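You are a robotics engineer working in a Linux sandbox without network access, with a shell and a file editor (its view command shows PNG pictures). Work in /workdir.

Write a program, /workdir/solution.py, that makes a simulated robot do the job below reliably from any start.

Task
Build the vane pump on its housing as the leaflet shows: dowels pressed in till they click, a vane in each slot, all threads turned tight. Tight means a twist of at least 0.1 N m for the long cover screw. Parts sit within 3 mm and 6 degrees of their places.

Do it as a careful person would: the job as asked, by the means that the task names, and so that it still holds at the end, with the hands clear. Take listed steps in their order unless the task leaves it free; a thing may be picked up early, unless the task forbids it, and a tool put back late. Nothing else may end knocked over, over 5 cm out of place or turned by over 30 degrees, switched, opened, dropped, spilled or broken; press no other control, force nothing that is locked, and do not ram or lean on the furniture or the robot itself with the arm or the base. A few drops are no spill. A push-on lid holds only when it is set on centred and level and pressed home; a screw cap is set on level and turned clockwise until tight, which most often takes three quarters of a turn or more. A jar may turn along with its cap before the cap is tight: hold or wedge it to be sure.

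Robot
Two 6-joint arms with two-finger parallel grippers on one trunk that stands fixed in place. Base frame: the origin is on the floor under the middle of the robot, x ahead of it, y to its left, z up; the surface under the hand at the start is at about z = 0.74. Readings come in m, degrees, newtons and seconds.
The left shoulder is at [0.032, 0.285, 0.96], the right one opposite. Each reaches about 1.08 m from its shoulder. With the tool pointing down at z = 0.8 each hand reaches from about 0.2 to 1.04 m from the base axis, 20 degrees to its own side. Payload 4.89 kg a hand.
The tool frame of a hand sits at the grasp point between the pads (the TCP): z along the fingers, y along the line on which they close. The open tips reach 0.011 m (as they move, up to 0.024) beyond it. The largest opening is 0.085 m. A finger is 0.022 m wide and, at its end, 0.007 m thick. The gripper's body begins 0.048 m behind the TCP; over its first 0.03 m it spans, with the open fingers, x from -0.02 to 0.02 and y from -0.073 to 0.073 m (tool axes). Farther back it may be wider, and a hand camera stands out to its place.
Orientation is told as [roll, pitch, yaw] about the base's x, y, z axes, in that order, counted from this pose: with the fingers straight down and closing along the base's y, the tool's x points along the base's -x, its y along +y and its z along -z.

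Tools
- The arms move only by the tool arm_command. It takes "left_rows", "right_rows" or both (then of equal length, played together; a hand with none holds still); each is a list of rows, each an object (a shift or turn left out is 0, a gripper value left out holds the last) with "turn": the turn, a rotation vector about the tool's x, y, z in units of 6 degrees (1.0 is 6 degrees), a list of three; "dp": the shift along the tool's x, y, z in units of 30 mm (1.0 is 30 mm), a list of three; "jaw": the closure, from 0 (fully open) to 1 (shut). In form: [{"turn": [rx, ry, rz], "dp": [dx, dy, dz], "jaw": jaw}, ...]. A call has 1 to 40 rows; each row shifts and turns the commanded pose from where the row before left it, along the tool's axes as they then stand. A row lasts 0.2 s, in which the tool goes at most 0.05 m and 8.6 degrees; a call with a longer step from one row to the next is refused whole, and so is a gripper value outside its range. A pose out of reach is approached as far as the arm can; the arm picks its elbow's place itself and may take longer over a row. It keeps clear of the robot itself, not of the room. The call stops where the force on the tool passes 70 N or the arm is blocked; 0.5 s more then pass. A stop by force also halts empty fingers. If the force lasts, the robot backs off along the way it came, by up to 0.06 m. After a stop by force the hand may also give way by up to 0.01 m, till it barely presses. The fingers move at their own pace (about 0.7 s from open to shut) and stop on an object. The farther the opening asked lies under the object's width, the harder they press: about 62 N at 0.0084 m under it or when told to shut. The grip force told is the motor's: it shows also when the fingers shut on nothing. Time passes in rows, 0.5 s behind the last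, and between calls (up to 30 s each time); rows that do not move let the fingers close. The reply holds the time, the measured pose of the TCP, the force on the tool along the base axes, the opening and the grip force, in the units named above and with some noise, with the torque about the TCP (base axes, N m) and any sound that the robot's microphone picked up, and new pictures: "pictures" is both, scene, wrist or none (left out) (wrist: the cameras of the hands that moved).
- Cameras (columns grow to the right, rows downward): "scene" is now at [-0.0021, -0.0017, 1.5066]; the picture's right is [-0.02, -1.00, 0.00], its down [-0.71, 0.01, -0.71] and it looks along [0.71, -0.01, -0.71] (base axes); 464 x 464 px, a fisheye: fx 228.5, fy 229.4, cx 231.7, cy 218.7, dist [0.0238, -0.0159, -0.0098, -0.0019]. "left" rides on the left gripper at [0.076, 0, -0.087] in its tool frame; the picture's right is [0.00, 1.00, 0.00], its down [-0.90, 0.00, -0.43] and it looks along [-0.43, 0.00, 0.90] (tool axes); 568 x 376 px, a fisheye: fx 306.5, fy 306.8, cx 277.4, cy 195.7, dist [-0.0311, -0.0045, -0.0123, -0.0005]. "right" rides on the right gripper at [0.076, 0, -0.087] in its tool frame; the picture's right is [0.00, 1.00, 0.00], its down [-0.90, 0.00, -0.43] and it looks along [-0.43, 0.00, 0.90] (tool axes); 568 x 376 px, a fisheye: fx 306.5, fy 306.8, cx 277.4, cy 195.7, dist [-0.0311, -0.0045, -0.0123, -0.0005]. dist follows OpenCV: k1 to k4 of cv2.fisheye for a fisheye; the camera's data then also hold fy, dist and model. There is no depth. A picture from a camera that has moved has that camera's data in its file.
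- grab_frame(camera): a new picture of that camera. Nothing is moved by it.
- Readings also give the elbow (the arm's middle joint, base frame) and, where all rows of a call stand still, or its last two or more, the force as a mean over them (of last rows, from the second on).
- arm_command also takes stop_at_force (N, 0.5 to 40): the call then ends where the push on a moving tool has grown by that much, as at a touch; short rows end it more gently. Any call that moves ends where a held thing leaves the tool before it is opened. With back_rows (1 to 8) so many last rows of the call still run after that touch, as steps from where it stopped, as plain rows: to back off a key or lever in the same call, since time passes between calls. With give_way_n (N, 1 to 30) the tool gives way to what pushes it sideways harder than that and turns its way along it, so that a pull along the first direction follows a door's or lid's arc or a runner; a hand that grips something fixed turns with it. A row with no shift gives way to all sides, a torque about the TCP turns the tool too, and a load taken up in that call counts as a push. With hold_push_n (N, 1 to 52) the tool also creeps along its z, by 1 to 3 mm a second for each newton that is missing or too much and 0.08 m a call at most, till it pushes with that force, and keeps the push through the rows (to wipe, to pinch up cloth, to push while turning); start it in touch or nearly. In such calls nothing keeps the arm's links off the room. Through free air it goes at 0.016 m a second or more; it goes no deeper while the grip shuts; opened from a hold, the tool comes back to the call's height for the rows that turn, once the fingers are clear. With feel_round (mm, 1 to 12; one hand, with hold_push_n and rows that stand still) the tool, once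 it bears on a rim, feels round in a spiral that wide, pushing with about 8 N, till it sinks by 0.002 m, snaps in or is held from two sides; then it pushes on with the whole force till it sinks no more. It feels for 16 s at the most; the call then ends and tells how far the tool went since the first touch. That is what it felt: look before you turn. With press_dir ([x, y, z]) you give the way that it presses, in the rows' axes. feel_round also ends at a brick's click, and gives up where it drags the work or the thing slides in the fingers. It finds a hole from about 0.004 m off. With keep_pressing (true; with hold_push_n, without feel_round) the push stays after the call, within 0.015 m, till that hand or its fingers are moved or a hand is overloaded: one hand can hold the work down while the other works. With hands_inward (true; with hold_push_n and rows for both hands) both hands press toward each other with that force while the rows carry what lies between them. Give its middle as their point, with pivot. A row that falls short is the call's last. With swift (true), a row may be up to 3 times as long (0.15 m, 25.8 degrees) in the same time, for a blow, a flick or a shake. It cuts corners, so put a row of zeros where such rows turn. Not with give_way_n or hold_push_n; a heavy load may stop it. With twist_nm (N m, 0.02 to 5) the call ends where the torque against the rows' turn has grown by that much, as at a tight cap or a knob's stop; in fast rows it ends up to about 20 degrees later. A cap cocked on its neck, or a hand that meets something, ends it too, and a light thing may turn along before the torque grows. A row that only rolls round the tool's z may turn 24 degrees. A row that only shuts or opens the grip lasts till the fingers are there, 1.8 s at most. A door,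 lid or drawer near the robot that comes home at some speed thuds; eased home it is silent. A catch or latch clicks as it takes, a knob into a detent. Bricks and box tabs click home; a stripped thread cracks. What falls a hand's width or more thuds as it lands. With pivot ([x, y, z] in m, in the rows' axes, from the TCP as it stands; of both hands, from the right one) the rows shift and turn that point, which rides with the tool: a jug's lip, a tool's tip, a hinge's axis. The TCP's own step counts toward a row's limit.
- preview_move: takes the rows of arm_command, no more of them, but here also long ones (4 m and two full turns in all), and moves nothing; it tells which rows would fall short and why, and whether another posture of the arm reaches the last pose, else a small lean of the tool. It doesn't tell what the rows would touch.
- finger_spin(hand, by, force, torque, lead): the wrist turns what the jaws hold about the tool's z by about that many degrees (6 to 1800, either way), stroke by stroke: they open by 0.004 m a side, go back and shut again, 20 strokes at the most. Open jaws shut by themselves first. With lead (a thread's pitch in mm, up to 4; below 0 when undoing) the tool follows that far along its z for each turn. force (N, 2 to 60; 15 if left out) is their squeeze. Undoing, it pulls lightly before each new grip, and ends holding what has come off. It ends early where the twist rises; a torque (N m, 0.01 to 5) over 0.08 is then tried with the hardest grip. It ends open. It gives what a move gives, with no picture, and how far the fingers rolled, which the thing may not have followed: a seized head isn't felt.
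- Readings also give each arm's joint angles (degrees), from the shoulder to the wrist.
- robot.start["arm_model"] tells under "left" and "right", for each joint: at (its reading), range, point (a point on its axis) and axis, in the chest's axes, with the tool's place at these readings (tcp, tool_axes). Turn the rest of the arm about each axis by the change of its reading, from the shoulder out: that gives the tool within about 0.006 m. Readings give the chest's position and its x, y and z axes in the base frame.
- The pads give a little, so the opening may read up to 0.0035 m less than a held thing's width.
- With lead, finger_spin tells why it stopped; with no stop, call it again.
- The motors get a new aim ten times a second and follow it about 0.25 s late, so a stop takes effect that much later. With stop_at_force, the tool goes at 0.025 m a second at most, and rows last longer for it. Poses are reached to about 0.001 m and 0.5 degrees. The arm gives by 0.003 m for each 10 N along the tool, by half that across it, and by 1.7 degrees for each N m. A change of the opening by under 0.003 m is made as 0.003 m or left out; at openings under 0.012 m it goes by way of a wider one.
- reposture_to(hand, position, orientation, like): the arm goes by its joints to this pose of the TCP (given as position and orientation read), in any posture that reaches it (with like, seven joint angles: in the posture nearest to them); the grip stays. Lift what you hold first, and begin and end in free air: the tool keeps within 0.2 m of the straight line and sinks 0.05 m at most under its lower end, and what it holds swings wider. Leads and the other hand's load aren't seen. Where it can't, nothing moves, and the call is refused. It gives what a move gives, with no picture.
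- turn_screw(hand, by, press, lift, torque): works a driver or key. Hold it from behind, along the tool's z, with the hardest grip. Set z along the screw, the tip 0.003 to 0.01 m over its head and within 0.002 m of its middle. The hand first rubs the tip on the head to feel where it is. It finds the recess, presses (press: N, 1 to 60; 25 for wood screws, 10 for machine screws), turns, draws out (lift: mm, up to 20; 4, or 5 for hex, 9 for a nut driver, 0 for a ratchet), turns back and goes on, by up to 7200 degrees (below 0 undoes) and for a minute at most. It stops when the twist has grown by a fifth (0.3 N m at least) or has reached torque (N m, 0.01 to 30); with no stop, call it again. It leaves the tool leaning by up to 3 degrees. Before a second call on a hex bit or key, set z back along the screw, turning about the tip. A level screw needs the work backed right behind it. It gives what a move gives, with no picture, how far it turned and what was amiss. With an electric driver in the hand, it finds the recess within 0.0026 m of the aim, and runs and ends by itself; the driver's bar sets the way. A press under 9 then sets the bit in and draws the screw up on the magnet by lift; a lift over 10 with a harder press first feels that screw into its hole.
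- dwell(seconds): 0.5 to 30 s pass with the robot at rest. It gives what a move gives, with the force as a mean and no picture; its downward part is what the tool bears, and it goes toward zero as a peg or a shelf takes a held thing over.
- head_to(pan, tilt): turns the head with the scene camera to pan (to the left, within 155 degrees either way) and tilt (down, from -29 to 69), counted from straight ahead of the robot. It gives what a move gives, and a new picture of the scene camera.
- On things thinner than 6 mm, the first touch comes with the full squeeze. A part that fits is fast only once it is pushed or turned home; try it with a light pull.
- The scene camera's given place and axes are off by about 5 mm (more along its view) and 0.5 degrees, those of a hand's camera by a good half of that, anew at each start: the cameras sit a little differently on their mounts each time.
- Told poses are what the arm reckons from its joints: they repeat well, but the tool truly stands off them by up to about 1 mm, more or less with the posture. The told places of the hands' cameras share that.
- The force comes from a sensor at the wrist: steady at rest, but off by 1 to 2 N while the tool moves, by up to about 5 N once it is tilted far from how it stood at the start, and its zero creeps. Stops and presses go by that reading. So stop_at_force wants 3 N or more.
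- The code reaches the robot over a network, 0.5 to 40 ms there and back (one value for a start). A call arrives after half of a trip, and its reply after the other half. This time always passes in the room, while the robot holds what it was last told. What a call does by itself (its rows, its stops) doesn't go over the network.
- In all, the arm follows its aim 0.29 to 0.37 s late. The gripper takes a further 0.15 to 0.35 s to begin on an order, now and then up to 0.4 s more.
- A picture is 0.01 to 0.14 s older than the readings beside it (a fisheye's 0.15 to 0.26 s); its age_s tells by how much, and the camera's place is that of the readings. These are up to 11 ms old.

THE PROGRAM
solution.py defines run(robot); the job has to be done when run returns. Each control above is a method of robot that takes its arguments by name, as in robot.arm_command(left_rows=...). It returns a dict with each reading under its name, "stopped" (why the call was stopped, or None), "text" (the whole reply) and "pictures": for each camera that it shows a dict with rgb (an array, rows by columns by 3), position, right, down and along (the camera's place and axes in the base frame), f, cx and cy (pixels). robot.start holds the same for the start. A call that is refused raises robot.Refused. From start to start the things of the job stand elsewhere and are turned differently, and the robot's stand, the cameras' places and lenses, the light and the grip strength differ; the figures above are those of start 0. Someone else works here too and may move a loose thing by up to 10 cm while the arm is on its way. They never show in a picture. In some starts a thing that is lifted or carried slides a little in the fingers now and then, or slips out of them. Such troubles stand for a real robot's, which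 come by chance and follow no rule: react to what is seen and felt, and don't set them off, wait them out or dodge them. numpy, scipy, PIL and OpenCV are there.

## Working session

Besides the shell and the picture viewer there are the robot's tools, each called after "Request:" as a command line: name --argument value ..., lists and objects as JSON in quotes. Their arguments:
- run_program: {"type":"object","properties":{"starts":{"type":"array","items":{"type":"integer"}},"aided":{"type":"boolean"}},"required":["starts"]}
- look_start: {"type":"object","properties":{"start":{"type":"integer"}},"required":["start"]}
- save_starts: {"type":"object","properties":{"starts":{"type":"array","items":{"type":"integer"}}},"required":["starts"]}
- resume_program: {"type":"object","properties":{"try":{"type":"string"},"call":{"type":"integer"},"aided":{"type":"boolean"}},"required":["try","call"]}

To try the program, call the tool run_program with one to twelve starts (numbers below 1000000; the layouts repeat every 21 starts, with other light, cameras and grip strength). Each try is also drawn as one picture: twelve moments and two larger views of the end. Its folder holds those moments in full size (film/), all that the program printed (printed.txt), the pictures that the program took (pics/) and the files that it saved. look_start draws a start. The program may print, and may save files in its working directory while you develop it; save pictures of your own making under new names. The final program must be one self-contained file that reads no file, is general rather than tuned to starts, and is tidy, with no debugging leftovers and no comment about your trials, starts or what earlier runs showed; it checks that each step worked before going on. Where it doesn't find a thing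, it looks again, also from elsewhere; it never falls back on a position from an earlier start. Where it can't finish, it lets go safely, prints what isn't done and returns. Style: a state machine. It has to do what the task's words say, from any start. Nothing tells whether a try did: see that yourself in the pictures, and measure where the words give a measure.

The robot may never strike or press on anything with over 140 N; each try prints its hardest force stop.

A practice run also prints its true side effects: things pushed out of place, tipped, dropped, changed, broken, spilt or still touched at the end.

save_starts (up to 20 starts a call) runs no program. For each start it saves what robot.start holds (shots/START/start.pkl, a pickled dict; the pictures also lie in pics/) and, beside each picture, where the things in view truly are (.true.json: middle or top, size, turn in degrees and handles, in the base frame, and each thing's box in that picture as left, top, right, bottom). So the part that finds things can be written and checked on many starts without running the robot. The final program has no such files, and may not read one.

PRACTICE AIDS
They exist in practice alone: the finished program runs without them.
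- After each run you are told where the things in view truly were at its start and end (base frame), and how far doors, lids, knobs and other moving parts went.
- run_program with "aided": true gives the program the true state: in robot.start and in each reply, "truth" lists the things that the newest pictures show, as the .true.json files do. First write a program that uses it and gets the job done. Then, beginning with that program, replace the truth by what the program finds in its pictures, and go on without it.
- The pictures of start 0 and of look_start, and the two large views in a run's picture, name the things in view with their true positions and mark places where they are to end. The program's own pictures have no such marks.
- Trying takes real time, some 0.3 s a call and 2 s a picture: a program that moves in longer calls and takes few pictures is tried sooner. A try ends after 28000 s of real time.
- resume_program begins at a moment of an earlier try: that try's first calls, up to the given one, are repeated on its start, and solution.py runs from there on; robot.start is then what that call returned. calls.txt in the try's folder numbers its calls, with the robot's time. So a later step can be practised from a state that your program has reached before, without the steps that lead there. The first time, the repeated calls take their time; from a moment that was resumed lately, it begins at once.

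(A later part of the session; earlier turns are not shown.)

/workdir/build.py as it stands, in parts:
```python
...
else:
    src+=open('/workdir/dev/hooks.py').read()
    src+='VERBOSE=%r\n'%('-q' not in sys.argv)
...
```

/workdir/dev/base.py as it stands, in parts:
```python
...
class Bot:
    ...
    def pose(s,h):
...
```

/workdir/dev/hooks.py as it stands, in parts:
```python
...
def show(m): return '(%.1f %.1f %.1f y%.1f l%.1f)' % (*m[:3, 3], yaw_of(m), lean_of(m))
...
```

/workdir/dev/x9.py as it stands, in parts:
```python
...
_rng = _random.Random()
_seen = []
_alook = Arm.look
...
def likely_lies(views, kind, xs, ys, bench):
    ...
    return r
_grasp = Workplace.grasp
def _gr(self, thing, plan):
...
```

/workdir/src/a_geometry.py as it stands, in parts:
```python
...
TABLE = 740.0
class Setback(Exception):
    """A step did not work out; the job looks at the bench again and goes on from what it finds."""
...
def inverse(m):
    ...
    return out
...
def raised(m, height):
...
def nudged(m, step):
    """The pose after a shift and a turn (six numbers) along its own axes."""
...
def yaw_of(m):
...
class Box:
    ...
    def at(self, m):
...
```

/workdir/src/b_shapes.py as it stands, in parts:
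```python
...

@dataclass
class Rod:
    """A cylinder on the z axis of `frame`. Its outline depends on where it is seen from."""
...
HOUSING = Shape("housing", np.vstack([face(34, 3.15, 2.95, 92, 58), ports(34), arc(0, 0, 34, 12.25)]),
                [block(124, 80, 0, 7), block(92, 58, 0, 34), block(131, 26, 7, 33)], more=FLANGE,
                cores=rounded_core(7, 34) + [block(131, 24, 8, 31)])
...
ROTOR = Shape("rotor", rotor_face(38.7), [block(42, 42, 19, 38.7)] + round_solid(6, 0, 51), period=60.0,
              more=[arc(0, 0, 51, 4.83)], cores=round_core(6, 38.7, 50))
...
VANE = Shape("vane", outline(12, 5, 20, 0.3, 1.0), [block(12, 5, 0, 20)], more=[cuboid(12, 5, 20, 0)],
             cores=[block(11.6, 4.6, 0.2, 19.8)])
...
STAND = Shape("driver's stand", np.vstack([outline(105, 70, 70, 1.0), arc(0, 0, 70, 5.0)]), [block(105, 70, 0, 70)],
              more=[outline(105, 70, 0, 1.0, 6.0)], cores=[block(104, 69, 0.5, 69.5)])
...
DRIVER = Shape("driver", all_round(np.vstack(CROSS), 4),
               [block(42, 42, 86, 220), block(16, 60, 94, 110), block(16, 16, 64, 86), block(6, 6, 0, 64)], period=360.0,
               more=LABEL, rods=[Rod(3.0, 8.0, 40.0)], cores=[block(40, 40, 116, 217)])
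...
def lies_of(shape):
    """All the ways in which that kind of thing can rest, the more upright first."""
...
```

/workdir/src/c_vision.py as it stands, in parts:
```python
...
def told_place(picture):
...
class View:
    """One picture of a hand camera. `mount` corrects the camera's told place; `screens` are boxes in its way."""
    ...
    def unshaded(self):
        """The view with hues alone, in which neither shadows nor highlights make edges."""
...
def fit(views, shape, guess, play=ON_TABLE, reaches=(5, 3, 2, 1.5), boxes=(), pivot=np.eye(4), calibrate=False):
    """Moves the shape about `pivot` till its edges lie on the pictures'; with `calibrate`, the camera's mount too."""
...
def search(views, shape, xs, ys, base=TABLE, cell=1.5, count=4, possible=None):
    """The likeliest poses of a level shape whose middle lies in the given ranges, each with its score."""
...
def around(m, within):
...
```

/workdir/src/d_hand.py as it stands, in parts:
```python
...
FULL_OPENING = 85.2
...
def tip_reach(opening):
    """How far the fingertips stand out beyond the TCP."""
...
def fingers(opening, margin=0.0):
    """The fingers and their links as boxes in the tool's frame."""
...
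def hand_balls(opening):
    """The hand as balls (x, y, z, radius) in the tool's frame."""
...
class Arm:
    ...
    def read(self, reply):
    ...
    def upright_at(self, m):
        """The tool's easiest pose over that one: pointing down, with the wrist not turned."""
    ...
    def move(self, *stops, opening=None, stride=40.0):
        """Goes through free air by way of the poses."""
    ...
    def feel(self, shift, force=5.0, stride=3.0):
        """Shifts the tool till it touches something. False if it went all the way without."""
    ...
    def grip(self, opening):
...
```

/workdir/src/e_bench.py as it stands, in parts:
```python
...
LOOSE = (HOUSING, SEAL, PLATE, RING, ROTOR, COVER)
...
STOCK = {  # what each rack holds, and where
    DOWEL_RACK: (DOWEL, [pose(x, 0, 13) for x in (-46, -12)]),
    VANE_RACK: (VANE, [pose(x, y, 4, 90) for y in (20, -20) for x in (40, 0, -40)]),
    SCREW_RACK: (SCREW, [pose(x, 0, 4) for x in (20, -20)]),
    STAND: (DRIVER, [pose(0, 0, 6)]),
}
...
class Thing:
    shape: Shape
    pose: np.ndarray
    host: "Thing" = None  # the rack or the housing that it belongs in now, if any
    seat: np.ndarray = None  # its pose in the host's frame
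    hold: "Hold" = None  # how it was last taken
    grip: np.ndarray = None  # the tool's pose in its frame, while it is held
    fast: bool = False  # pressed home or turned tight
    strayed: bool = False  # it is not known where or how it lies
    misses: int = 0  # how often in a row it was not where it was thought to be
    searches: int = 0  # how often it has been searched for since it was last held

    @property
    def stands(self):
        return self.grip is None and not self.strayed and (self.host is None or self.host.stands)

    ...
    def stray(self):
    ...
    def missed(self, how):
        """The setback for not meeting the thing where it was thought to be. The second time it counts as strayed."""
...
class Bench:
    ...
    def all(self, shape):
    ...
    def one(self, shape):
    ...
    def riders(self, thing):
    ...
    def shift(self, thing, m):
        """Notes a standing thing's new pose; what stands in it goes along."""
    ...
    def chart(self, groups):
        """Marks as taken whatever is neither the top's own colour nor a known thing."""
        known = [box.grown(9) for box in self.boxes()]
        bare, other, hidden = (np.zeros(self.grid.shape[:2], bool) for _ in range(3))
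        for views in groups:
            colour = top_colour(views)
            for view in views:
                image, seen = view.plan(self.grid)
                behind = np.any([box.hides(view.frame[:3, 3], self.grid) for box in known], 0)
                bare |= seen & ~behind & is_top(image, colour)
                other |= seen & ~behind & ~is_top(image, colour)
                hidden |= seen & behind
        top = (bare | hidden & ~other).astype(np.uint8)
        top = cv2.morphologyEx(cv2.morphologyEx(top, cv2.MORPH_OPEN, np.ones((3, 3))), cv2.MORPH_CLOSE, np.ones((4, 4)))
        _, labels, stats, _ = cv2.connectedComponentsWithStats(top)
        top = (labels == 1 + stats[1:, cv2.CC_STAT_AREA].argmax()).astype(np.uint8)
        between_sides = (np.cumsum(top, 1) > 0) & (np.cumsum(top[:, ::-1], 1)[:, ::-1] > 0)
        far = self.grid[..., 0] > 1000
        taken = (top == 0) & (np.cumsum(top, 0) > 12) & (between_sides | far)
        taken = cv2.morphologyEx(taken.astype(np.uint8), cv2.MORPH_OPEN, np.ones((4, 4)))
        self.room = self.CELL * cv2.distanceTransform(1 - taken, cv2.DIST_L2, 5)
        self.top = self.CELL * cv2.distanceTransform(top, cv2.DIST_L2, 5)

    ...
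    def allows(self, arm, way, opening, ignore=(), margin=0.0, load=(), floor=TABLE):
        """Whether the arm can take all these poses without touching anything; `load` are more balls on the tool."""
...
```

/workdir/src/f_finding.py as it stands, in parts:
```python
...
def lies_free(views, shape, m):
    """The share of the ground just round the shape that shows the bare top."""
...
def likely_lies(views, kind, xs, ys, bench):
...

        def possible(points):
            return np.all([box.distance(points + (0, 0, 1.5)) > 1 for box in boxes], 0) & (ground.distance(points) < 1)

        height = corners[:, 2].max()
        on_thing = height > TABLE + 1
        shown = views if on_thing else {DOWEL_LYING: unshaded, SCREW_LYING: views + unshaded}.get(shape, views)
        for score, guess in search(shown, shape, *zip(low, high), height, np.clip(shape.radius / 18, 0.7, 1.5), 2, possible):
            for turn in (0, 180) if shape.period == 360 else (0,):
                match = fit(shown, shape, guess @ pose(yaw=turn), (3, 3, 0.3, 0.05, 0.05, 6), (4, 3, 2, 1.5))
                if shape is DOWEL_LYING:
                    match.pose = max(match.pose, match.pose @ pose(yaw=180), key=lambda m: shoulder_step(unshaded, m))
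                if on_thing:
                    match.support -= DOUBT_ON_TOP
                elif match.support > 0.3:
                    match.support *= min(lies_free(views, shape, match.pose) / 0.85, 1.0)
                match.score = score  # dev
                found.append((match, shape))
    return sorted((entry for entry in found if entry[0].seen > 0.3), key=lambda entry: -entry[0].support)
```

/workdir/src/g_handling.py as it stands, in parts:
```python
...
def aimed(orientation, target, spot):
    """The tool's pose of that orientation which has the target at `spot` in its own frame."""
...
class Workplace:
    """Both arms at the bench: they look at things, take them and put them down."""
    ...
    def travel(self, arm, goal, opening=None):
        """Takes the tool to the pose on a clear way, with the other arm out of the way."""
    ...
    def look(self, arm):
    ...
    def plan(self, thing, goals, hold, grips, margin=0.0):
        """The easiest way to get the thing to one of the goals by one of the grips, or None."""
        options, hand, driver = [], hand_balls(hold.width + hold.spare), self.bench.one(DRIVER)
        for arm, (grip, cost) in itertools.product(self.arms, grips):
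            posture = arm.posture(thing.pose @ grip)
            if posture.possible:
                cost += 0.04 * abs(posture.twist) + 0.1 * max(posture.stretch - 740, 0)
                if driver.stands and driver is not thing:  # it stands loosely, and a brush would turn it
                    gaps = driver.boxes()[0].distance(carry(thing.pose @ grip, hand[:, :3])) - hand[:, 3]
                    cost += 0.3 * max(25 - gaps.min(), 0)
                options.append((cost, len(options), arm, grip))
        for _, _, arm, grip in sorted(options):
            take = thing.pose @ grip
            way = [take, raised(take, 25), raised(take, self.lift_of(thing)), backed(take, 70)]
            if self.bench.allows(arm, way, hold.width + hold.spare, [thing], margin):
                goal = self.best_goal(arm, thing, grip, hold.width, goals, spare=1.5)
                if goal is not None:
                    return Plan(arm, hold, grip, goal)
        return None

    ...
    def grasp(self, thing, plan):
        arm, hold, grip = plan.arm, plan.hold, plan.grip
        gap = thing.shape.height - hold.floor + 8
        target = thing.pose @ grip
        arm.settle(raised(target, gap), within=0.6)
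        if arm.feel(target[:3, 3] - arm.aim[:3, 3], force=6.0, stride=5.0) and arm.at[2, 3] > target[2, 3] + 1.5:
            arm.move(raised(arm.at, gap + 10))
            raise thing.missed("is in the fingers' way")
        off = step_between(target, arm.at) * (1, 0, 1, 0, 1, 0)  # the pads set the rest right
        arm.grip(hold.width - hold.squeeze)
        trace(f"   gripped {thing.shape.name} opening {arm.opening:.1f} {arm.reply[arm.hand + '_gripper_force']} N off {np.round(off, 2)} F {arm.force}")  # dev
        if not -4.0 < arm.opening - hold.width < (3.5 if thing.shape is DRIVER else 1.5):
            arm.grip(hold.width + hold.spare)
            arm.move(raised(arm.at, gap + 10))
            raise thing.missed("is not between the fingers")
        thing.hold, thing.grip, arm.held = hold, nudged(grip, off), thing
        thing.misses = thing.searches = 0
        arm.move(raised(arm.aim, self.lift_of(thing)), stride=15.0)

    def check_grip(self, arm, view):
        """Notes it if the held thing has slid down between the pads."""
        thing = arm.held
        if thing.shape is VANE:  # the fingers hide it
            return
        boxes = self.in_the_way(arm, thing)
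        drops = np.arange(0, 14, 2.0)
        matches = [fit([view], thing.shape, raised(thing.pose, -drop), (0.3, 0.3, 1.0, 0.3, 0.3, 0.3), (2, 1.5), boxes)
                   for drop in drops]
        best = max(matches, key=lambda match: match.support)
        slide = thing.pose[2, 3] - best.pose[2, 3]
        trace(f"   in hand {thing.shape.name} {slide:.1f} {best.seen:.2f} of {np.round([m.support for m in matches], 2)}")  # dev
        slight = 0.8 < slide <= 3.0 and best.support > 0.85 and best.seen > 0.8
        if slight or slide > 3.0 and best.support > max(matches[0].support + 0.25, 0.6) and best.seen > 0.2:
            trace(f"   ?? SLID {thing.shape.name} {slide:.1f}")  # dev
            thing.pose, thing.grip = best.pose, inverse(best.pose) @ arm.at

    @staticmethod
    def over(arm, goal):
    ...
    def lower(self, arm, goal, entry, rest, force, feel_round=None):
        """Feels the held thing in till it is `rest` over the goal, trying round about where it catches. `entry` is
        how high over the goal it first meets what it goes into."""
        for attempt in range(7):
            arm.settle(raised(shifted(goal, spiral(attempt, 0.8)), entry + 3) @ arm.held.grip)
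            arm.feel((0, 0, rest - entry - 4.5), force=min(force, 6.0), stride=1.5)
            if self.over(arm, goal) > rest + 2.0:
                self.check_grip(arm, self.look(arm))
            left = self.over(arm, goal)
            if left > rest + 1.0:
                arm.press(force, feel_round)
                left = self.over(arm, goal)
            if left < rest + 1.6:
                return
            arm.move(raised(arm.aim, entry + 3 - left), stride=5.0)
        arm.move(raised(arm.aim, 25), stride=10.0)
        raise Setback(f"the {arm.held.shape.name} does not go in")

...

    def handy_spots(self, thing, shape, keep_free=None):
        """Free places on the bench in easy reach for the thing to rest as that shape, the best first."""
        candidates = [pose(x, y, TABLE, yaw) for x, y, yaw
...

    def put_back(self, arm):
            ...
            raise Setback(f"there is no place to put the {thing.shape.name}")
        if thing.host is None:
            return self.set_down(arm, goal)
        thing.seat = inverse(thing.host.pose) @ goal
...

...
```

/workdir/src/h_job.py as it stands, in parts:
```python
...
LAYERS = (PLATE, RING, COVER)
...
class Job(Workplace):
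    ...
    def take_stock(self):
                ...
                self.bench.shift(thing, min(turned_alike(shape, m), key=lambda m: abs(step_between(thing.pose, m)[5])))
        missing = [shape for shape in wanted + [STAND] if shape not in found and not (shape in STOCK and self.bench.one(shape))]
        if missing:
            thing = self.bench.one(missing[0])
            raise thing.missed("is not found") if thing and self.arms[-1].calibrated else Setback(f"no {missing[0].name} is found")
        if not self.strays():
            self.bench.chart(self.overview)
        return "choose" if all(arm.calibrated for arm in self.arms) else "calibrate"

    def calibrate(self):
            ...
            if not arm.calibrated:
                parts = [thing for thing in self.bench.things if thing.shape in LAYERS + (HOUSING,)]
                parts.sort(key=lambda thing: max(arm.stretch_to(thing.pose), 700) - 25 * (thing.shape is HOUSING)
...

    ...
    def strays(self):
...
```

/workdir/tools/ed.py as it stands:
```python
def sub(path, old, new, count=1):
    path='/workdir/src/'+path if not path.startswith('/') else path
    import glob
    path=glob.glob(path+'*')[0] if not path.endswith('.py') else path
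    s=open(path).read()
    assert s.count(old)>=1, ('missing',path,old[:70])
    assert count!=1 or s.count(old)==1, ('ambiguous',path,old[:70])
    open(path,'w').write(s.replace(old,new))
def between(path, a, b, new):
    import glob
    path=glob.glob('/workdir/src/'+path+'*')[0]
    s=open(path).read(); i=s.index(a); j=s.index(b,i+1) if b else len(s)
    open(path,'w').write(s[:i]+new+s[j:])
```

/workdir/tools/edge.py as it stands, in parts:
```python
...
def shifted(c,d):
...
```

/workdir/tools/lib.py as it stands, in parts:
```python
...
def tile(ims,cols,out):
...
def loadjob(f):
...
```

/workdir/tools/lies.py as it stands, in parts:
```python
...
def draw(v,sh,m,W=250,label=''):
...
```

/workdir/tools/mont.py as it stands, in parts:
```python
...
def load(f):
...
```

View /workdir/view/a.png

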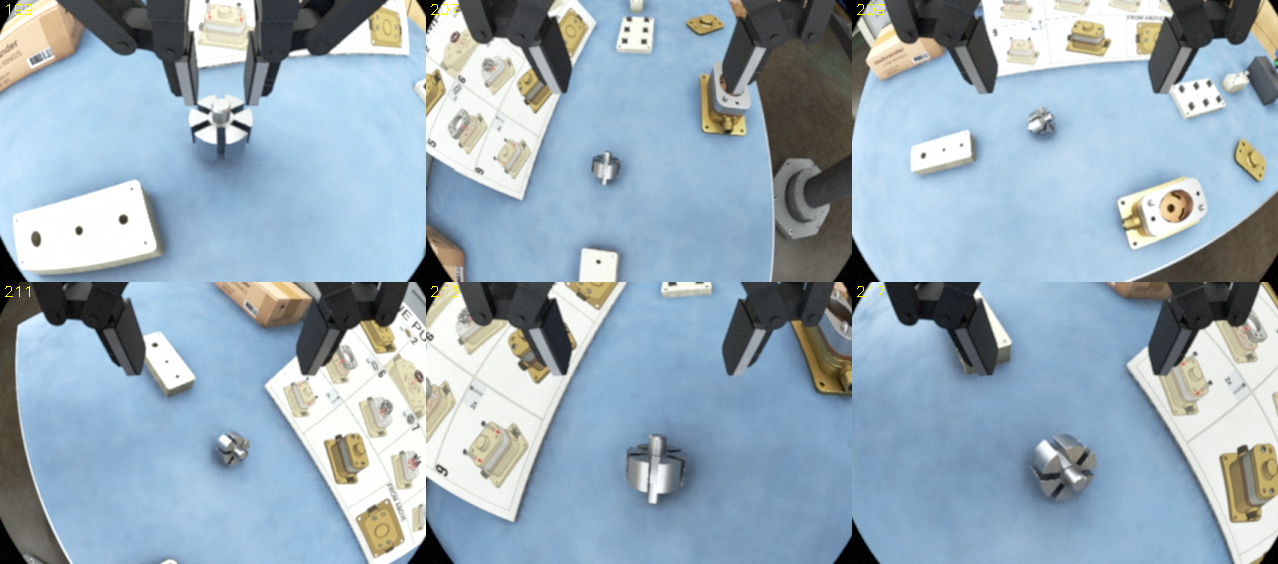

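```bash
cd /workdir; python tools/pc.py 049_start28 445 447 449 499 501 551 box=170,70,400,300 S=1.8 C=3; cp view/a.png view/b.png; python tools/pc.py 049_start20 3 5 S=1.1 C=2
```

```text
(no output)
```

View /workdir/view/b.png

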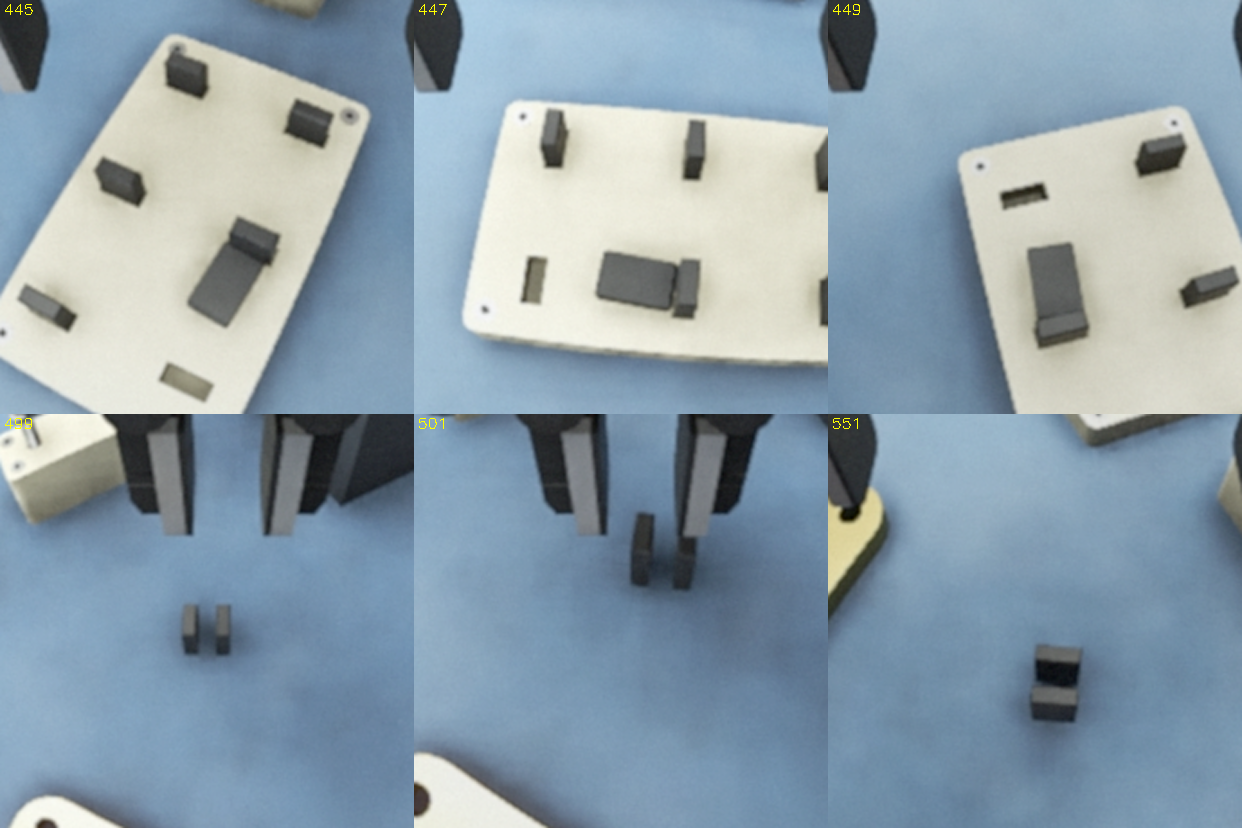

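View /workdir/view/a.png

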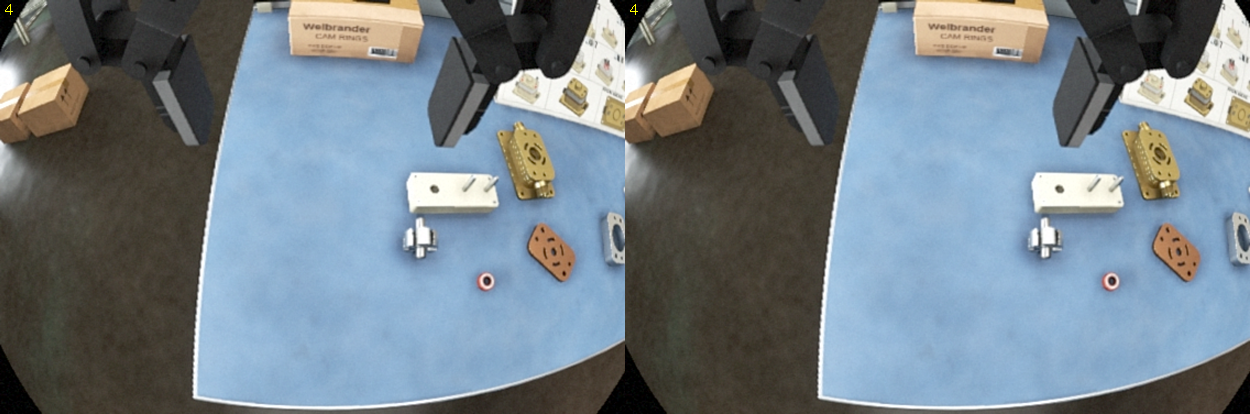

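```bash
cd /workdir; for s in 35 38 25; do echo "-- $s"; grep -B4 '!! .*has left' runs/049_start$s/log.txt | grep -v 'settle\|arm_command\|locate\|^--' | cut -c1-170; done; cat tools/lies.py | head -60
```

```text
-- 35
 259 #154    gripped vane opening 4.8 54.9 N off [-0.27 -0.    0.11 -0.    0.2   0.  ] F [1.1 0.4 1.8]
 261 #154 !! set_vane: the vane has left the fingers
 273 #174    turn to 0.0 by 12.0 right take (793.4 -182.7 766.6 y-10.1 l44.0) put (752.0 -159.3 766.2 y60.0 l46.0)
 277 #174    gripped toppled vane opening 12.0 47.0 N off [-1.02 -0.   -0.45 -0.    0.2  -0.  ] F [ 1.   2.5 -1.6]
 280 #174 !! stand_up: the vane has left the fingers
-- 38
 164 #84     gripped dowel opening 8.1 53.0 N off [ 0.01  0.   -0.12  0.    0.1  -0.  ] F [ 0.2 -0.3  0.3]
 166 #84  !! set_dowel: the dowel has left the fingers
 401 #216    gripped vane opening 4.8 50.1 N off [-0.12  0.    0.21  0.    0.3  -0.  ] F [0.9 0.7 0. ]
 403 #216 !! set_vane: the vane has left the fingers
 474 #293    gripped vane opening 4.8 50.2 N off [ 0.24  0.    0.34  0.   -0.2  -0.  ] F [ 0.9  0.9 -0.1]
 475 #293 !! set_vane: the vane has left the fingers
 487 #318    turn to 0.0 by 5.0 right take (849.5 -134.5 775.7 y6.2 l52.0) put (756.3 -190.6 767.0 y30.0 l38.0)
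 491 #318    gripped toppled vane opening 4.8 50.0 N off [ 0.06  0.   -0.11 -0.   -0.   -0.  ] F [-0.6  1.5  0.6]
 494 #318 !! stand_up: the vane has left the fingers
-- 25
 121 #53     gripped dowel opening 7.7 60.5 N off [ 0.34 -0.    0.58 -0.    0.2   0.  ] F [ 0.3 -0.2  0. ]
 123 #53  !! set_dowel: the dowel has left the fingers
 173 #92     gripped dowel opening 7.7 60.6 N off [-0.2  -0.   -0.42  0.    0.1  -0.  ] F [-0.1 -0.9  0.6]
 175 #92  !! set_dowel: the dowel has left the fingers
"""lies.py run:n ... : reruns likely_lies, overlays the best"""
from dbg import *
KINDS={s.name:s for s in (ROTOR,SEAL,DOWEL,VANE,SCREW,PLATE,RING,COVER,DRIVER)}
def loadlies(run,n):
    run=os.path.basename(glob.glob('/workdir/runs/%s*'%run)[0])
    d=pickle.load(open('/workdir/runs/%s/lies_%02d.pkl'%(run,int(n)),'rb'))
    vs=[View(getpic(run,v['told']),v['told'],v['mount'],[Box(*b) for b in v['screens']]) for v in d['views']]
    j=loadjob([f for f in sorted(glob.glob('/workdir/runs/%s/snap_*find_stray.pkl'%run)) if (kk:=[t for t in loadjob(f).bench.things if t.strayed]) and kk[0].shape.upright.name==d['kind']][0])
    return vs,KINDS[d['kind']],d['xs'],d['ys'],[Box(*b) for b in d['boxes']],d['truth'],j.bench
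def draw(v,sh,m,W=250,label=''):
    E=edges_at(m,sh.seen_from(carry(inverse(m),v.frame[:3,3]))); E=E[v.sees(E[:,:3],[c.at(m) for c in sh.cores])]
    q=v.pixels(E[:,:3]); c=v.pixels(carry(m,(0,0,sh.height/2)))
    S=float(np.clip(W/1.5/max(np.ptp(q,axis=0).max(),10),1,7)) if len(q) else 3
    M=np.array([[S,0,W/2-S*c[0]],[0,S,W/2-S*c[1]]]); im=cv2.warpAffine((255*(v.rgb.clip(0,255)/255)**0.75).astype(np.uint8)[:,:,::-1],M,(W,W),flags=cv2.INTER_CUBIC)
    if len(q):
        uv,n,f=v.trace(E,2.5); ok=f&(np.abs(((uv-q)*n).sum(1))<1.6)
        for p,o in zip(q,ok): cv2.circle(im,tuple(np.round((M[:,:2]@p+M[:,2])*16).astype(int)),14,(0,255,0) if o else (0,0,255),-1,cv2.LINE_AA,4)
    cv2.putText(im,label,(3,12),0,.4,(0,255,255)); return im
if __name__=='__main__':
    ims=[]
    for a in sys.argv[1:]:
        vs,kind,xs,ys,boxes,truth,bench=loadlies(*a.split(':')); t=time.time()
        bench.boxes=lambda: boxes
        if 200<np.ptp(xs)<300: xs,ys=xs+np.array([-90,90]),ys+np.array([-90,90])
        r=likely_lies(vs,kind,xs,ys,bench)
        print(a,'%.1fs'%(time.time()-t),"; ".join(f"{s.tilt:.0f}/{s.height:.0f} ({m.pose[0,3]:.0f} {m.pose[1,3]:.0f} {m.pose[2,3]:.0f} y{yaw_of(m.pose):.0f}) {m.support:.2f}/{m.score:.2f}" for m,s in r[:4]),[t for t in truth if t[2]>3])
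        if r: ims+=[draw(v,r[0][1],r[0][0].pose,label=a) for v in vs[:3]]
    tile(ims,min(6,len(ims)),'/workdir/view/a.png')
```

```bash
cd /workdir; python - <<'E'
x=open('dev/x9.py').read()
a=x.index('_seen = []'); b=x.index('_grasp = Workplace.grasp')
open('dev/hooks.py','a').write('\n'+x[a:b])
open('dev/x9.py','w').write(x[:a]+x[b:])
E
cat >> tools/lies.py <<'E'
E
cat > tools/vw.py <<'E'
from lies import *
def views_of(run,calls,j):
    d=glob.glob('/workdir/runs/%s*'%run)[0]
    cs=[int(l.split()[0]) for l in open(d+'/calls.txt') if 'grab_frame' in l]
    fs=[f for f in sorted(glob.glob(d+'/pics/*.png')) if '/000_' not in f]; cs=cs[-len(fs):]; out=[]
    for c,f in zip(cs,fs):
        if calls[0]<=c<=calls[1]:
            p=json.load(open(f[:-4]+'.json')); p['rgb']=cv2.imread(f)[:,:,::-1].copy(); p['dist']=np.array(p['dist'])
            arm=j.arms['right' in f]; told=raised(told_place(p),-arm.level); tool=told@inverse(arm.camera)
            out.append(View(p,told,arm.mount,[b.at(tool) for b in fingers(85.2,1.5)]))
    return out
def say(r,n=4): print("; ".join(f"{s.tilt:.0f}/{s.height:.0f} ({m.pose[0,3]:.0f} {m.pose[1,3]:.0f} {m.pose[2,3]:.0f} y{yaw_of(m.pose):.0f}) {m.support:.2f}/{m.score:.2f}" for m,s in r[:n]))
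E
cd tools; cat > t44.py <<'E'
from vw import *
j=loadjob('/workdir/runs/049_start28/snap_0205_find_stray.pkl'); th=j.strays()[0]; print(show(th.pose))
vs=views_of('049_start28',(206,211),j); r=likely_lies(vs,ROTOR,*around(th.pose,220),j.bench); say(r,6)
cl=views_of('049_start28',(212,217),j); r2=likely_lies(cl,ROTOR,*around(r[0][0].pose,14),j.bench); say(r2,8)
print([lies_free(cl,s,m.pose) for m,s in r2[:3]])
tile([draw(v,s,m.pose,200,'%.0f'%s.tilt) for m,s in r2[:4] for v in cl],6,'/workdir/view/a.png')
E
OMP_NUM_THREADS=1 python t44.py 2>&1 | tail | cut -c1-400
```

```text
(869.8 54.3 809.7 y34.3 l0.1)
51/45 (925 87 740 y123) 0.53/0.23; 141/47 (924 86 740 y-35) 0.52/0.25; 90/42 (921 86 740 y18) 0.45/0.16; 141/47 (925 86 740 y144) 0.42/0.25; 141/47 (910 86 740 y-88) 0.41/0.17; 51/45 (911 91 740 y-117) 0.39/0.15
141/47 (923 91 740 y-68) 0.36/0.20; 51/45 (924 87 740 y50) 0.34/0.19; 141/47 (922 90 740 y110) 0.31/0.20; 0/51 (920 80 740 y21) 0.30/0.14; 141/47 (912 100 740 y78) 0.27/0.15; 51/45 (924 87 740 y-129) 0.26/0.19; 90/42 (929 82 740 y-93) 0.24/0.14; 90/42 (929 82 740 y86) 0.23/0.14
[np.float64(0.9916666666666667), np.float64(0.9758064516129032), np.float64(0.9818181818181818)]
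```

View /workdir/view/a.png

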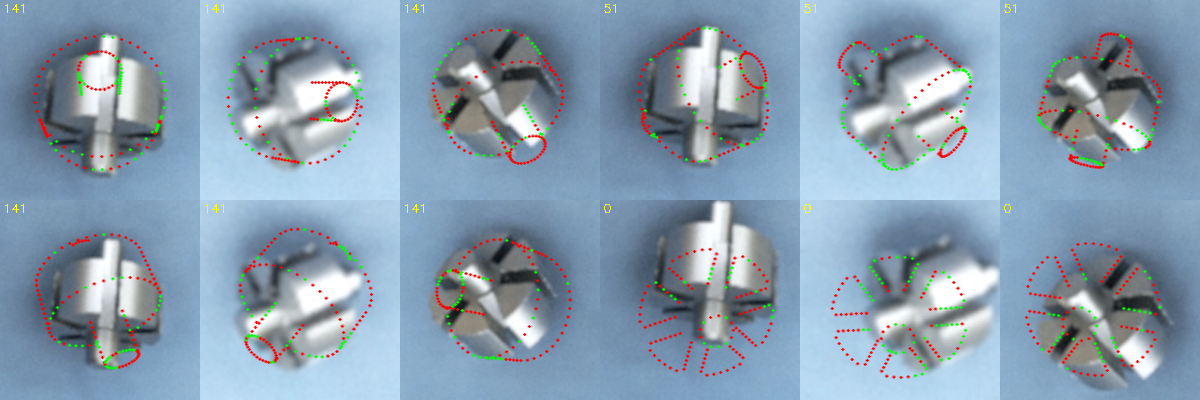

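```bash
cd /workdir/tools; cat > t45.py <<'E'
from vw import *
j=loadjob('/workdir/runs/049_start28/snap_0205_find_stray.pkl'); th=j.strays()[0]
cl=views_of('049_start28',(212,217),j); ims=[]
for sh in lies_of(ROTOR)[1:]:
    t=time.time()
    R=sorted([fit(cl,sh,pose(924,87,740,y),(3,3,.3,.05,.05,6),(4,3,2,1.5)) for y in range(0,360,20)],key=lambda m:-m.support)
    print(sh.tilt,round(time.time()-t,1),[(show(m.pose),round(m.support,2)) for m in R[:4]])
    ims+=[draw(v,sh,m.pose,200,'%.0f'%sh.tilt) for m in R[:2] for v in cl]
tile(ims,6,'/workdir/view/a.png')
E
OMP_NUM_THREADS=1 python t45.py 2>&1 | tail | cut -c1-400; grep -n 'stand_up' -A1 ../runs/049_start28/log.txt | head -3
```

```text
51.0 0.5 [('(924.3 89.1 740.0 y-96.4 l0.0)', np.float64(0.55)), ('(923.8 86.6 740.0 y-164.9 l0.0)', np.float64(0.33)), ('(923.1 86.9 740.0 y-18.9 l0.0)', np.float64(0.33)), ('(924.0 87.1 740.0 y101.1 l0.0)', np.float64(0.32))]
90.0 0.5 [('(922.9 87.3 740.0 y38.5 l0.0)', np.float64(0.33)), ('(924.3 86.8 740.0 y-79.6 l0.0)', np.float64(0.31)), ('(924.4 86.4 740.0 y101.8 l0.0)', np.float64(0.3)), ('(923.8 86.7 740.0 y20.9 l0.0)', np.float64(0.29))]
141.4 0.5 [('(924.4 87.4 740.0 y-58.6 l0.0)', np.float64(0.4)), ('(924.2 85.9 740.0 y78.4 l0.0)', np.float64(0.38)), ('(923.5 87.5 740.0 y-37.7 l0.0)', np.float64(0.37)), ('(924.1 87.0 740.0 y3.4 l0.0)', np.float64(0.37))]
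192: 390 #179 == stand_up  t=820 cpu=330
193- 390 #179    turn to 0.0 by 12.0 right take (920.8 56.6 785.6 y84.1 l36.0) put (860.5 80.9 807.1 y-120.0 l15.0)
--
```

View /workdir/view/a.png

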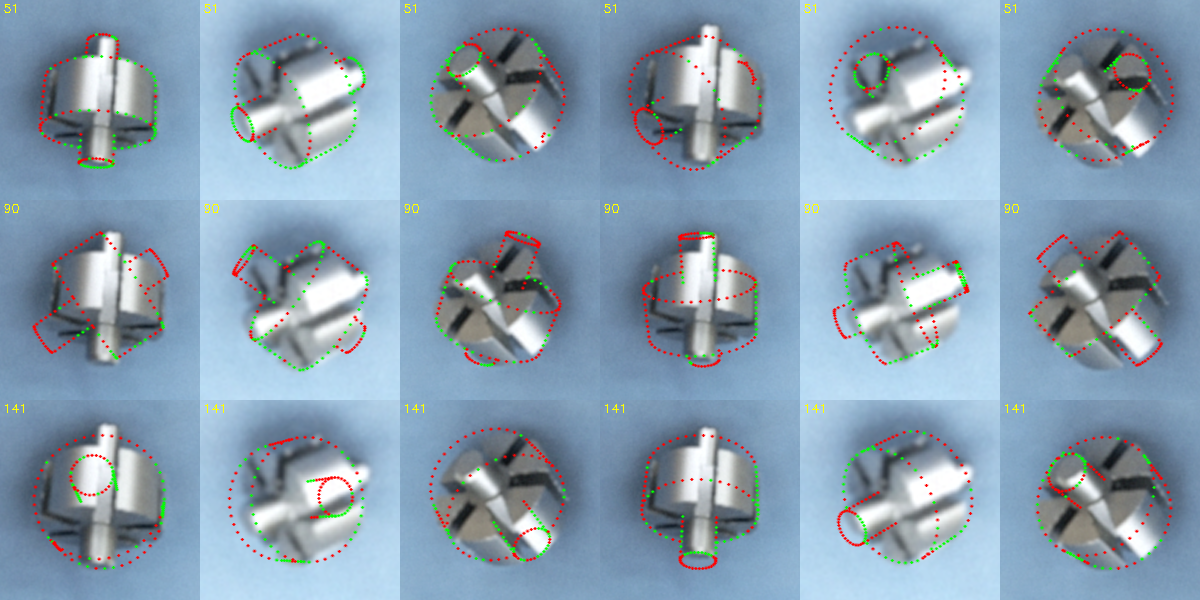

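```bash
cd /workdir/tools; cat > t45.py <<'E'
from vw import *
j=loadjob('/workdir/runs/049_start28/snap_0205_find_stray.pkl'); th=j.strays()[0]
for calls in ((206,211),(212,217),(369,390)):
  cl=views_of('049_start28',calls,j)[-3:] if calls[0]<300 else views_of('049_start28',(384,390),j)
  un=[v.unshaded() for v in cl]
  for name,vs,re in (('rgb',cl,(4,3,2,1.5)),('hue',un,(4,3,2,1.5)),('both',cl+un,(4,3,2,1.5)),('wide',cl,(8,6,4,3,2,1.5)),('widehue',un,(8,6,4,3,2,1.5))):
    R=sorted([(fit(vs,sh,pose(924,87,740,y),(3,3,.3,.05,.05,15),re),sh) for sh in lies_of(ROTOR)[1:] for y in range(0,360,15)],key=lambda m:-m[0].support)
    print(calls,name,[('%.0f %.0f %.2f'%(s.tilt,yaw_of(m.pose),m.support)) for m,s in R[:7]])
E
OMP_NUM_THREADS=1 python t45.py 2>&1 | tail -20| cut -c1-400
```

```text
(206, 211) rgb ['51 -90 0.60', '51 -99 0.59', '51 -31 0.55', '141 8 0.55', '141 -35 0.53', '141 45 0.52', '51 123 0.51']
(206, 211) hue ['51 -97 0.38', '51 -95 0.35', '51 -159 0.28', '141 -42 0.27', '141 16 0.27', '141 69 0.27', '141 93 0.26']
(206, 211) both ['51 -95 0.50', '51 -98 0.49', '141 -40 0.39', '51 -31 0.38', '141 75 0.38', '141 12 0.38', '141 80 0.37']
(206, 211) wide ['51 -92 0.62', '51 -90 0.62', '51 -90 0.60', '51 -99 0.59', '51 -32 0.54', '51 -29 0.53', '90 31 0.53']
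(206, 211) widehue ['51 -97 0.38', '51 -97 0.38', '51 -97 0.37', '51 -94 0.36', '141 76 0.29', '141 77 0.29', '141 78 0.29']
(212, 217) rgb ['51 -94 0.52', '51 -102 0.44', '141 -59 0.40', '51 152 0.38', '141 4 0.38', '141 -44 0.37', '141 70 0.36']
(212, 217) hue ['141 -8 0.22', '51 -104 0.21', '141 72 0.20', '90 106 0.19', '51 -92 0.19', '51 -176 0.18', '141 88 0.18']
(212, 217) both ['51 -94 0.36', '51 -104 0.35', '141 71 0.28', '141 -10 0.28', '141 5 0.27', '51 126 0.27', '141 -27 0.27']
(212, 217) wide ['51 -94 0.55', '51 -94 0.54', '51 -23 0.42', '141 4 0.40', '51 106 0.39', '141 -59 0.39', '141 61 0.39']
(212, 217) widehue ['51 -95 0.27', '51 -103 0.25', '141 75 0.22', '141 71 0.21', '51 163 0.20', '51 115 0.20', '51 128 0.20']
(369, 390) rgb ['51 -94 0.51', '51 -103 0.40', '141 -56 0.39', '141 64 0.38', '141 77 0.38', '141 -43 0.38', '90 106 0.37']
(369, 390) hue ['141 -10 0.24', '51 167 0.20', '51 126 0.20', '141 -27 0.19', '51 -175 0.18', '141 77 0.18', '141 3 0.18']
(369, 390) both ['51 -94 0.36', '51 -103 0.32', '141 -10 0.31', '51 126 0.28', '51 -164 0.27', '141 -33 0.27', '141 77 0.27']
(369, 390) wide ['51 -93 0.56', '51 -93 0.54', '51 113 0.41', '51 -107 0.41', '141 -57 0.41', '141 -58 0.40', '141 -10 0.40']
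(369, 390) widehue ['141 -21 0.23', '51 -98 0.23', '51 -170 0.22', '51 -95 0.22', '51 127 0.21', '51 172 0.20', '141 -6 0.20']
```

```bash
cd /workdir; cat > tools/t46.py <<'E'
import re,glob,collections,numpy as np
D=collections.defaultdict(list); O=collections.defaultdict(list)
for f in sorted(glob.glob('/workdir/runs/04[3-9]_start*/log.txt')):
    prev=''; op=None
    for l in open(f):
        m=re.search(r'in hand (.*?) (-?[\d.]+) ([\d.]+) of \[(.*)\]',l)
        if m and 'over [' not in prev:
            s=[float(x) for x in m[4].split()]; D[m[1]].append((max(s),float(m[3]),s[0],f.split('/')[3],l.split()[0]))
        m=re.search(r'gripped (.*) opening ([\d.]+)',l)
        if m: op=(m[1],float(m[2]))
        m=re.search(r'over .* open ([\d.]+)',l)
        if m and op: O[op[0]].append((round(float(m[1])-op[1],1),f.split('/')[3],l.split()[0]))
        prev=l
for k,v in D.items():
    a=np.array([x[:3] for x in v]); print(k,len(v),'best',np.percentile(a[:,0],[0,2,10,50]).round(2),'seen',np.percentile(a[:,1],[0,10,50]).round(2),[(x[0],x[3],x[4]) for x in sorted(v)[:4]])
for k,v in O.items(): print(k,collections.Counter(x[0] for x in v).most_common(7))
E
python tools/t46.py | cut -c1-260
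```

```text
lip seal 50 best [0.77 0.87 0.91 0.97] seen [0.92 0.92 1.  ] [(0.77, '047_start14', '95'), (0.87, '049_start32', '94'), (0.88, '047_start7', '96'), (0.89, '043_start22', '100')]
dowel 104 best [0.43 0.5  0.62 0.74] seen [0.26 0.28 0.31] [(0.43, '047_start1', '168'), (0.44, '047_start4', '153'), (0.5, '049_start28', '146'), (0.56, '045_start23', '162')]
port plate 50 best [0.9  0.92 0.94 0.97] seen [0.9 0.9 0.9] [(0.9, '049_start31', '210'), (0.92, '045_start23', '187'), (0.93, '047_start10', '172'), (0.94, '043_start30', '183')]
cam ring 48 best [0.89 0.92 0.94 0.97] seen [0.9  0.91 0.91] [(0.89, '047_start4', '227'), (0.92, '049_start32', '202'), (0.93, '043_start37', '198'), (0.93, '043_start40', '211')]
rotor 48 best [0.61 0.66 0.74 0.9 ] seen [0.36 0.38 0.4 ] [(0.61, '049_start25', '300'), (0.66, '049_start28', '418'), (0.67, '049_start35', '223'), (0.69, '049_start25', '298')]
vane 144 best [0. 0. 0. 0.] seen [0.   0.   0.05] [(0.0, '043_start33', '381'), (0.0, '043_start33', '399'), (0.0, '043_start33', '415'), (0.0, '043_start33', '437')]
cover 48 best [0.87 0.88 0.91 0.94] seen [0.9 0.9 0.9] [(0.87, '043_start37', '381'), (0.88, '043_start40', '370'), (0.88, '047_start7', '555'), (0.89, '043_start22', '378')]
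screw 93 best [0.22 0.36 0.63 0.83] seen [0.6  0.74 0.78] [(0.22, '049_start36', '433'), (0.29, '049_start36', '435'), (0.37, '043_start22', '445'), (0.4, '043_start33', '517')]
driver 155 best [0.61 0.64 0.72 0.88] seen [1. 1. 1.] [(0.61, '049_start31', '472'), (0.63, '049_start38', '598'), (0.64, '049_start31', '474'), (0.64, '049_start31', '477')]
housing [(0.0, 24)]
lip seal [(0.0, 73)]
dowel [(0.0, 204)]
port plate [(0.0, 71), (-0.4, 2)]
cam ring [(0.0, 51)]
rotor [(0.0, 49), (-0.3, 2)]
vane [(0.0, 278), (-0.4, 15), (-0.5, 2), (-0.3, 2)]
cover [(0.0, 72)]
screw [(0.0, 68), (-0.5, 23), (-1.6, 14), (-0.4, 11), (-0.3, 6), (-0.2, 4)]
driver [(0.0, 32), (-0.5, 20), (-0.3, 18), (-0.6, 12), (-0.4, 11), (-0.2, 4), (-0.8, 4)]
toppled vane [(0.0, 12), (-0.6, 1), (-0.5, 1)]
toppled screw [(0.0, 8)]
toppled rotor [(0.0, 5)]
toppled dowel [(0.0, 5), (-0.2, 4)]
```

```bash
cd /workdir; cat > /tmp/e.py <<'E'
import sys; sys.path.insert(0,'/workdir/tools')
from ed import *
# B: rotor all round
sub('f_','''            for turn in (0, 180) if shape.period == 360 else (0,):
                match = fit(shown, shape, guess @ pose(yaw=turn), (3, 3, 0.3, 0.05, 0.05, 6), (4, 3, 2, 1.5))
''','''            turns, reaches = range(0, 360, 180 if shape.period == 360 else 360), (4, 3, 2, 1.5)
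            if kind is ROTOR and shape.tilt and np.ptp(ys) < 50:  # from above it is too round to tell which way it fell
                turns, reaches = range(0, 360, 15), (8, 6, *reaches)
            for turn in turns:
                match = fit(shown, shape, guess @ pose(yaw=turn), (3, 3, 0.3, 0.05, 0.05, 6), reaches)
''')
# A: a part that does not stand at the start
sub('h_','''        missing = [shape for shape in wanted + [STAND] if shape not in found and not (shape in STOCK and self.bench.one(shape))]
        if missing:
            thing = self.bench.one(missing[0])
            raise thing.missed("is not found") if thing and self.arms[-1].calibrated else Setback(f"no {missing[0].name} is found")
        if not self.strays():
            self.bench.chart(self.overview)
        return "choose" if all(arm.calibrated for arm in self.arms) else "calibrate"
''','''        calibrated = all(arm.calibrated for arm in self.arms)
        for shape in wanted + [STAND]:
            thing = self.bench.one(shape)
            if shape in found or thing and shape in STOCK:
                continue
            if shape not in LOOSE[1:] or thing and not calibrated:
                raise Setback(f"no {shape.name} is found")
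            if thing:
                raise thing.missed("is not found")
            self.bench.things.append(Thing(shape, pose(800.0, 0.0, TABLE), strayed=True, searches=1))  # it may have toppled
        if not (calibrated and self.strays()):
            self.bench.chart(self.overview)
        return "choose" if calibrated else "calibrate"
''')
sub('h_','''if thing.shape in LAYERS + (HOUSING,)]''','''if thing.shape in LAYERS + (HOUSING,) and thing.stands]''')
sub('h_','''            if thing.host is None:
                self.bench.shift(thing, search_near''','''            if thing.host is None and thing.stands:
                self.bench.shift(thing, search_near''')
sub('e_','''        between_sides =''','''        if any(thing.strayed for thing in self.things):  # it shows as a small hole in the top
            _, labels, stats, _ = cv2.connectedComponentsWithStats(1 - top)
            top[stats[labels, cv2.CC_STAT_AREA] < 300] = 1
        between_sides =''')
# C: nothing else between the jaws
sub('g_','''            if self.bench.allows(arm, way, hold.width + hold.spare, [thing], margin):
''','''            if (self.bench.allows(arm, way, opening, [thing], margin)
                    and self.bench.allows(arm, [take], opening, [thing, *self.bench.riders(thing)], margin, [jaw_balls(opening)])):
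''')
sub('g_','''        options, hand, driver = [], hand_balls(hold.width + hold.spare), self.bench.one(DRIVER)
''','''        opening = hold.width + hold.spare
        options, hand, driver = [], hand_balls(opening), self.bench.one(DRIVER)
''')
sub('d_','''@dataclass
class Posture:''','''def jaw_balls(opening):
    """The room between the pads as balls: whatever is there gets gripped."""
    places = itertools.product(np.linspace(-10, 10, 6), np.arange(-opening / 2, opening / 2, 3.0), (0.5, 10, 20))
    return np.array([(x, y, tip_reach(opening) - back, 1.0) for x, y, back in places])


@dataclass
class Posture:''')
# E: askew in the fingers
sub('e_','''    fast: bool''','''    girth: float = 0.0  # the opening that was read when it was gripped
    fast: bool''')
sub('g_','''        thing.hold, thing.grip, arm.held = hold, nudged(grip, off), thing
''','''        thing.hold, thing.grip, thing.girth, arm.held = hold, nudged(grip, off), arm.opening, thing
''')
sub('g_','''        """Notes it if the held thing has slid down between the pads."""
        thing = arm.held
        if thing.shape is VANE:  # the fingers hide it
            return
''','''        """Notes it if the held thing has slid down between the pads. False if it has shifted in some other way."""
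        thing = arm.held
        same_girth = abs(arm.opening - thing.girth) < 1.2
        if thing.shape is VANE:  # the fingers hide it
            return same_girth
''')
sub('g_','''            thing.pose, thing.grip = best.pose, inverse(best.pose) @ arm.at
''','''            thing.pose, thing.grip = best.pose, inverse(best.pose) @ arm.at
        return same_girth and (best.support > 0.3 or best.seen < 0.2)
''')
sub('g_','''    def handy_spots(''','''    def shed(self, arm):
        """Lets go, low over a free place, of a thing that sits askew in the fingers, and wipes them off it."""
        thing = arm.held
        opening = min(2 * thing.shape.radius + 24, FULL_OPENING)
        for spot in self.handy_spots(thing, thing.shape):
            low = aimed(arm.upright_at(spot), spot[:3, 3], (0, 0, tip_reach(opening) + 1.5))
            wipe = shifted(low, 30 * low[:3, 0])
            if self.bench.allows(arm, [raised(low, 90), low, wipe], opening):
                self.travel(arm, raised(low, 90))
                arm.feel((0, 0, -90))
                thing.pose, arm.held = spot, None
                thing.stray()
                arm.grip(opening)
                arm.feel(low[:3, 3] - raised(arm.aim, 0.5)[:3, 3], force=4.0)
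                arm.move(shifted(arm.aim, 30 * low[:3, 0]), raised(wipe, 70), stride=8.0)
                return

    def handy_spots(''')
sub('h_','''        self.check_grip(arm, self.look(arm))
        return arm, place
''','''        if not self.check_grip(arm, self.look(arm)) and thing.shape is not DRIVER:
            self.shed(arm)
            raise Setback(f"the {thing.shape.name} has shifted in the fingers")
        return arm, place
''')
E
python /tmp/e.py; sed -i 's/^_grasp = Workplace.grasp$/_grasp = Workplace.grasp/' dev/x9.py; echo 'STOP_AFTER=2' > dev/s2.py; ./build.py dev runs/049_start36/snap_0421_set_screw.pkl -q; head -3 dev/x9.py
```

```text
resume: try 049_start36 call 421
# drop practice in whole runs: CHANCE = {kind: probability per lift}
import random as _random
_rng = _random.Random()
```

Request:
resume_program --try "049_start36" --call 421

```text
start 36: the program ran to its end; ended at 977 s after 100 calls; force stops 0; side effects: none; picture: runs/050_start36/film.png
truly, at the start (base frame, m): vane pump housing middle [0.921, -0.104, 0.757], turned 18.0 degrees; lip seal middle [0.732, -0.165, 0.744], turned 106.0 degrees; bronze port plate middle [0.773, 0.049, 0.744], turned 25.0 degrees; cam ring middle [0.764, 0.21, 0.75], turned -27.0 degrees; slotted rotor middle [0.926, 0.03, 0.765], turned 84.0 degrees; carbon vane middle [0.84, -0.18, 0.754], turned 0.0 degrees; carbon vane middle [0.84, -0.22, 0.754], turned 0.0 degrees; carbon vane middle [0.84, -0.26, 0.754], turned 0.0 degrees; carbon vane middle [0.88, -0.18, 0.754], turned 0.0 degrees; carbon vane middle [0.88, -0.22, 0.754], turned 0.0 degrees; carbon vane middle [0.88, -0.26, 0.754], turned 0.0 degrees; vane pump cover middle [0.991, -0.338, 0.752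], turned -66.0 degrees; stepped dowel middle [0.87, 0.258, 0.776], turned -90.0 degrees; stepped dowel middle [0.87, 0.224, 0.776], turned -90.0 degrees; long cover screw middle [0.87, -0.33, 0.768], turned -90.0 degrees; long cover screw middle [0.87, -0.37, 0.768], turned -90.0 degrees
truly, at the end (base frame, m): vane pump housing middle [0.669, -0.05, 0.757], turned 89.0 degrees; lip seal middle [0.669, -0.05, 0.77], turned 106.0 degrees; bronze port plate middle [0.669, -0.05, 0.778], turned 89.0 degrees; cam ring middle [0.67, -0.05, 0.792], turned -91.0 degrees; slotted rotor middle [0.669, -0.05, 0.788], turned 91.0 degrees; carbon vane middle [0.657, -0.058, 0.792], turned 31.0 degrees; carbon vane middle [0.657, -0.043, 0.792], turned -29.0 degrees; carbon vane middle [0.67, -0.064, 0.792], turned 89.0 degrees; carbon vane middle [0.682, -0.057, 0.792], turned 151.0 degrees; carbon vane middle [0.684, -0.041, 0.792], turned 31.0 degrees; vane pump cover middle [0.669, -0.05, 0.814], turned 89.0 degrees; stepped dowel middle [0.653, -0.084, 0.787], turned -102.0 degrees; stepped dowel middle [0.686, -0.016, 0.787], turned -105.0 degrees; long cover screw middle [0.666, -0.013, 0.792], turned -83.0 degrees; long cover screw middle [0.672, -0.087, 0.792], turned -46.0 degrees; electric cross screwdriver middle [0.853, -0.473, 0.899], turned 1.0 degrees
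truly, parts that move: electric cross screwdriver shaft turns from 0 (shut) to 360 (open) degrees: 0 at the start, 0 to 0 on the way, 0 at the end; way bar (green end pushed in: it drives in; red: o slides from -5 (shut) to 5 (open) mm: 5 at the start, 5 to 5 on the way, 5 at the end
set_screw: the screw has shifted in the fingers
The pump is built.
```

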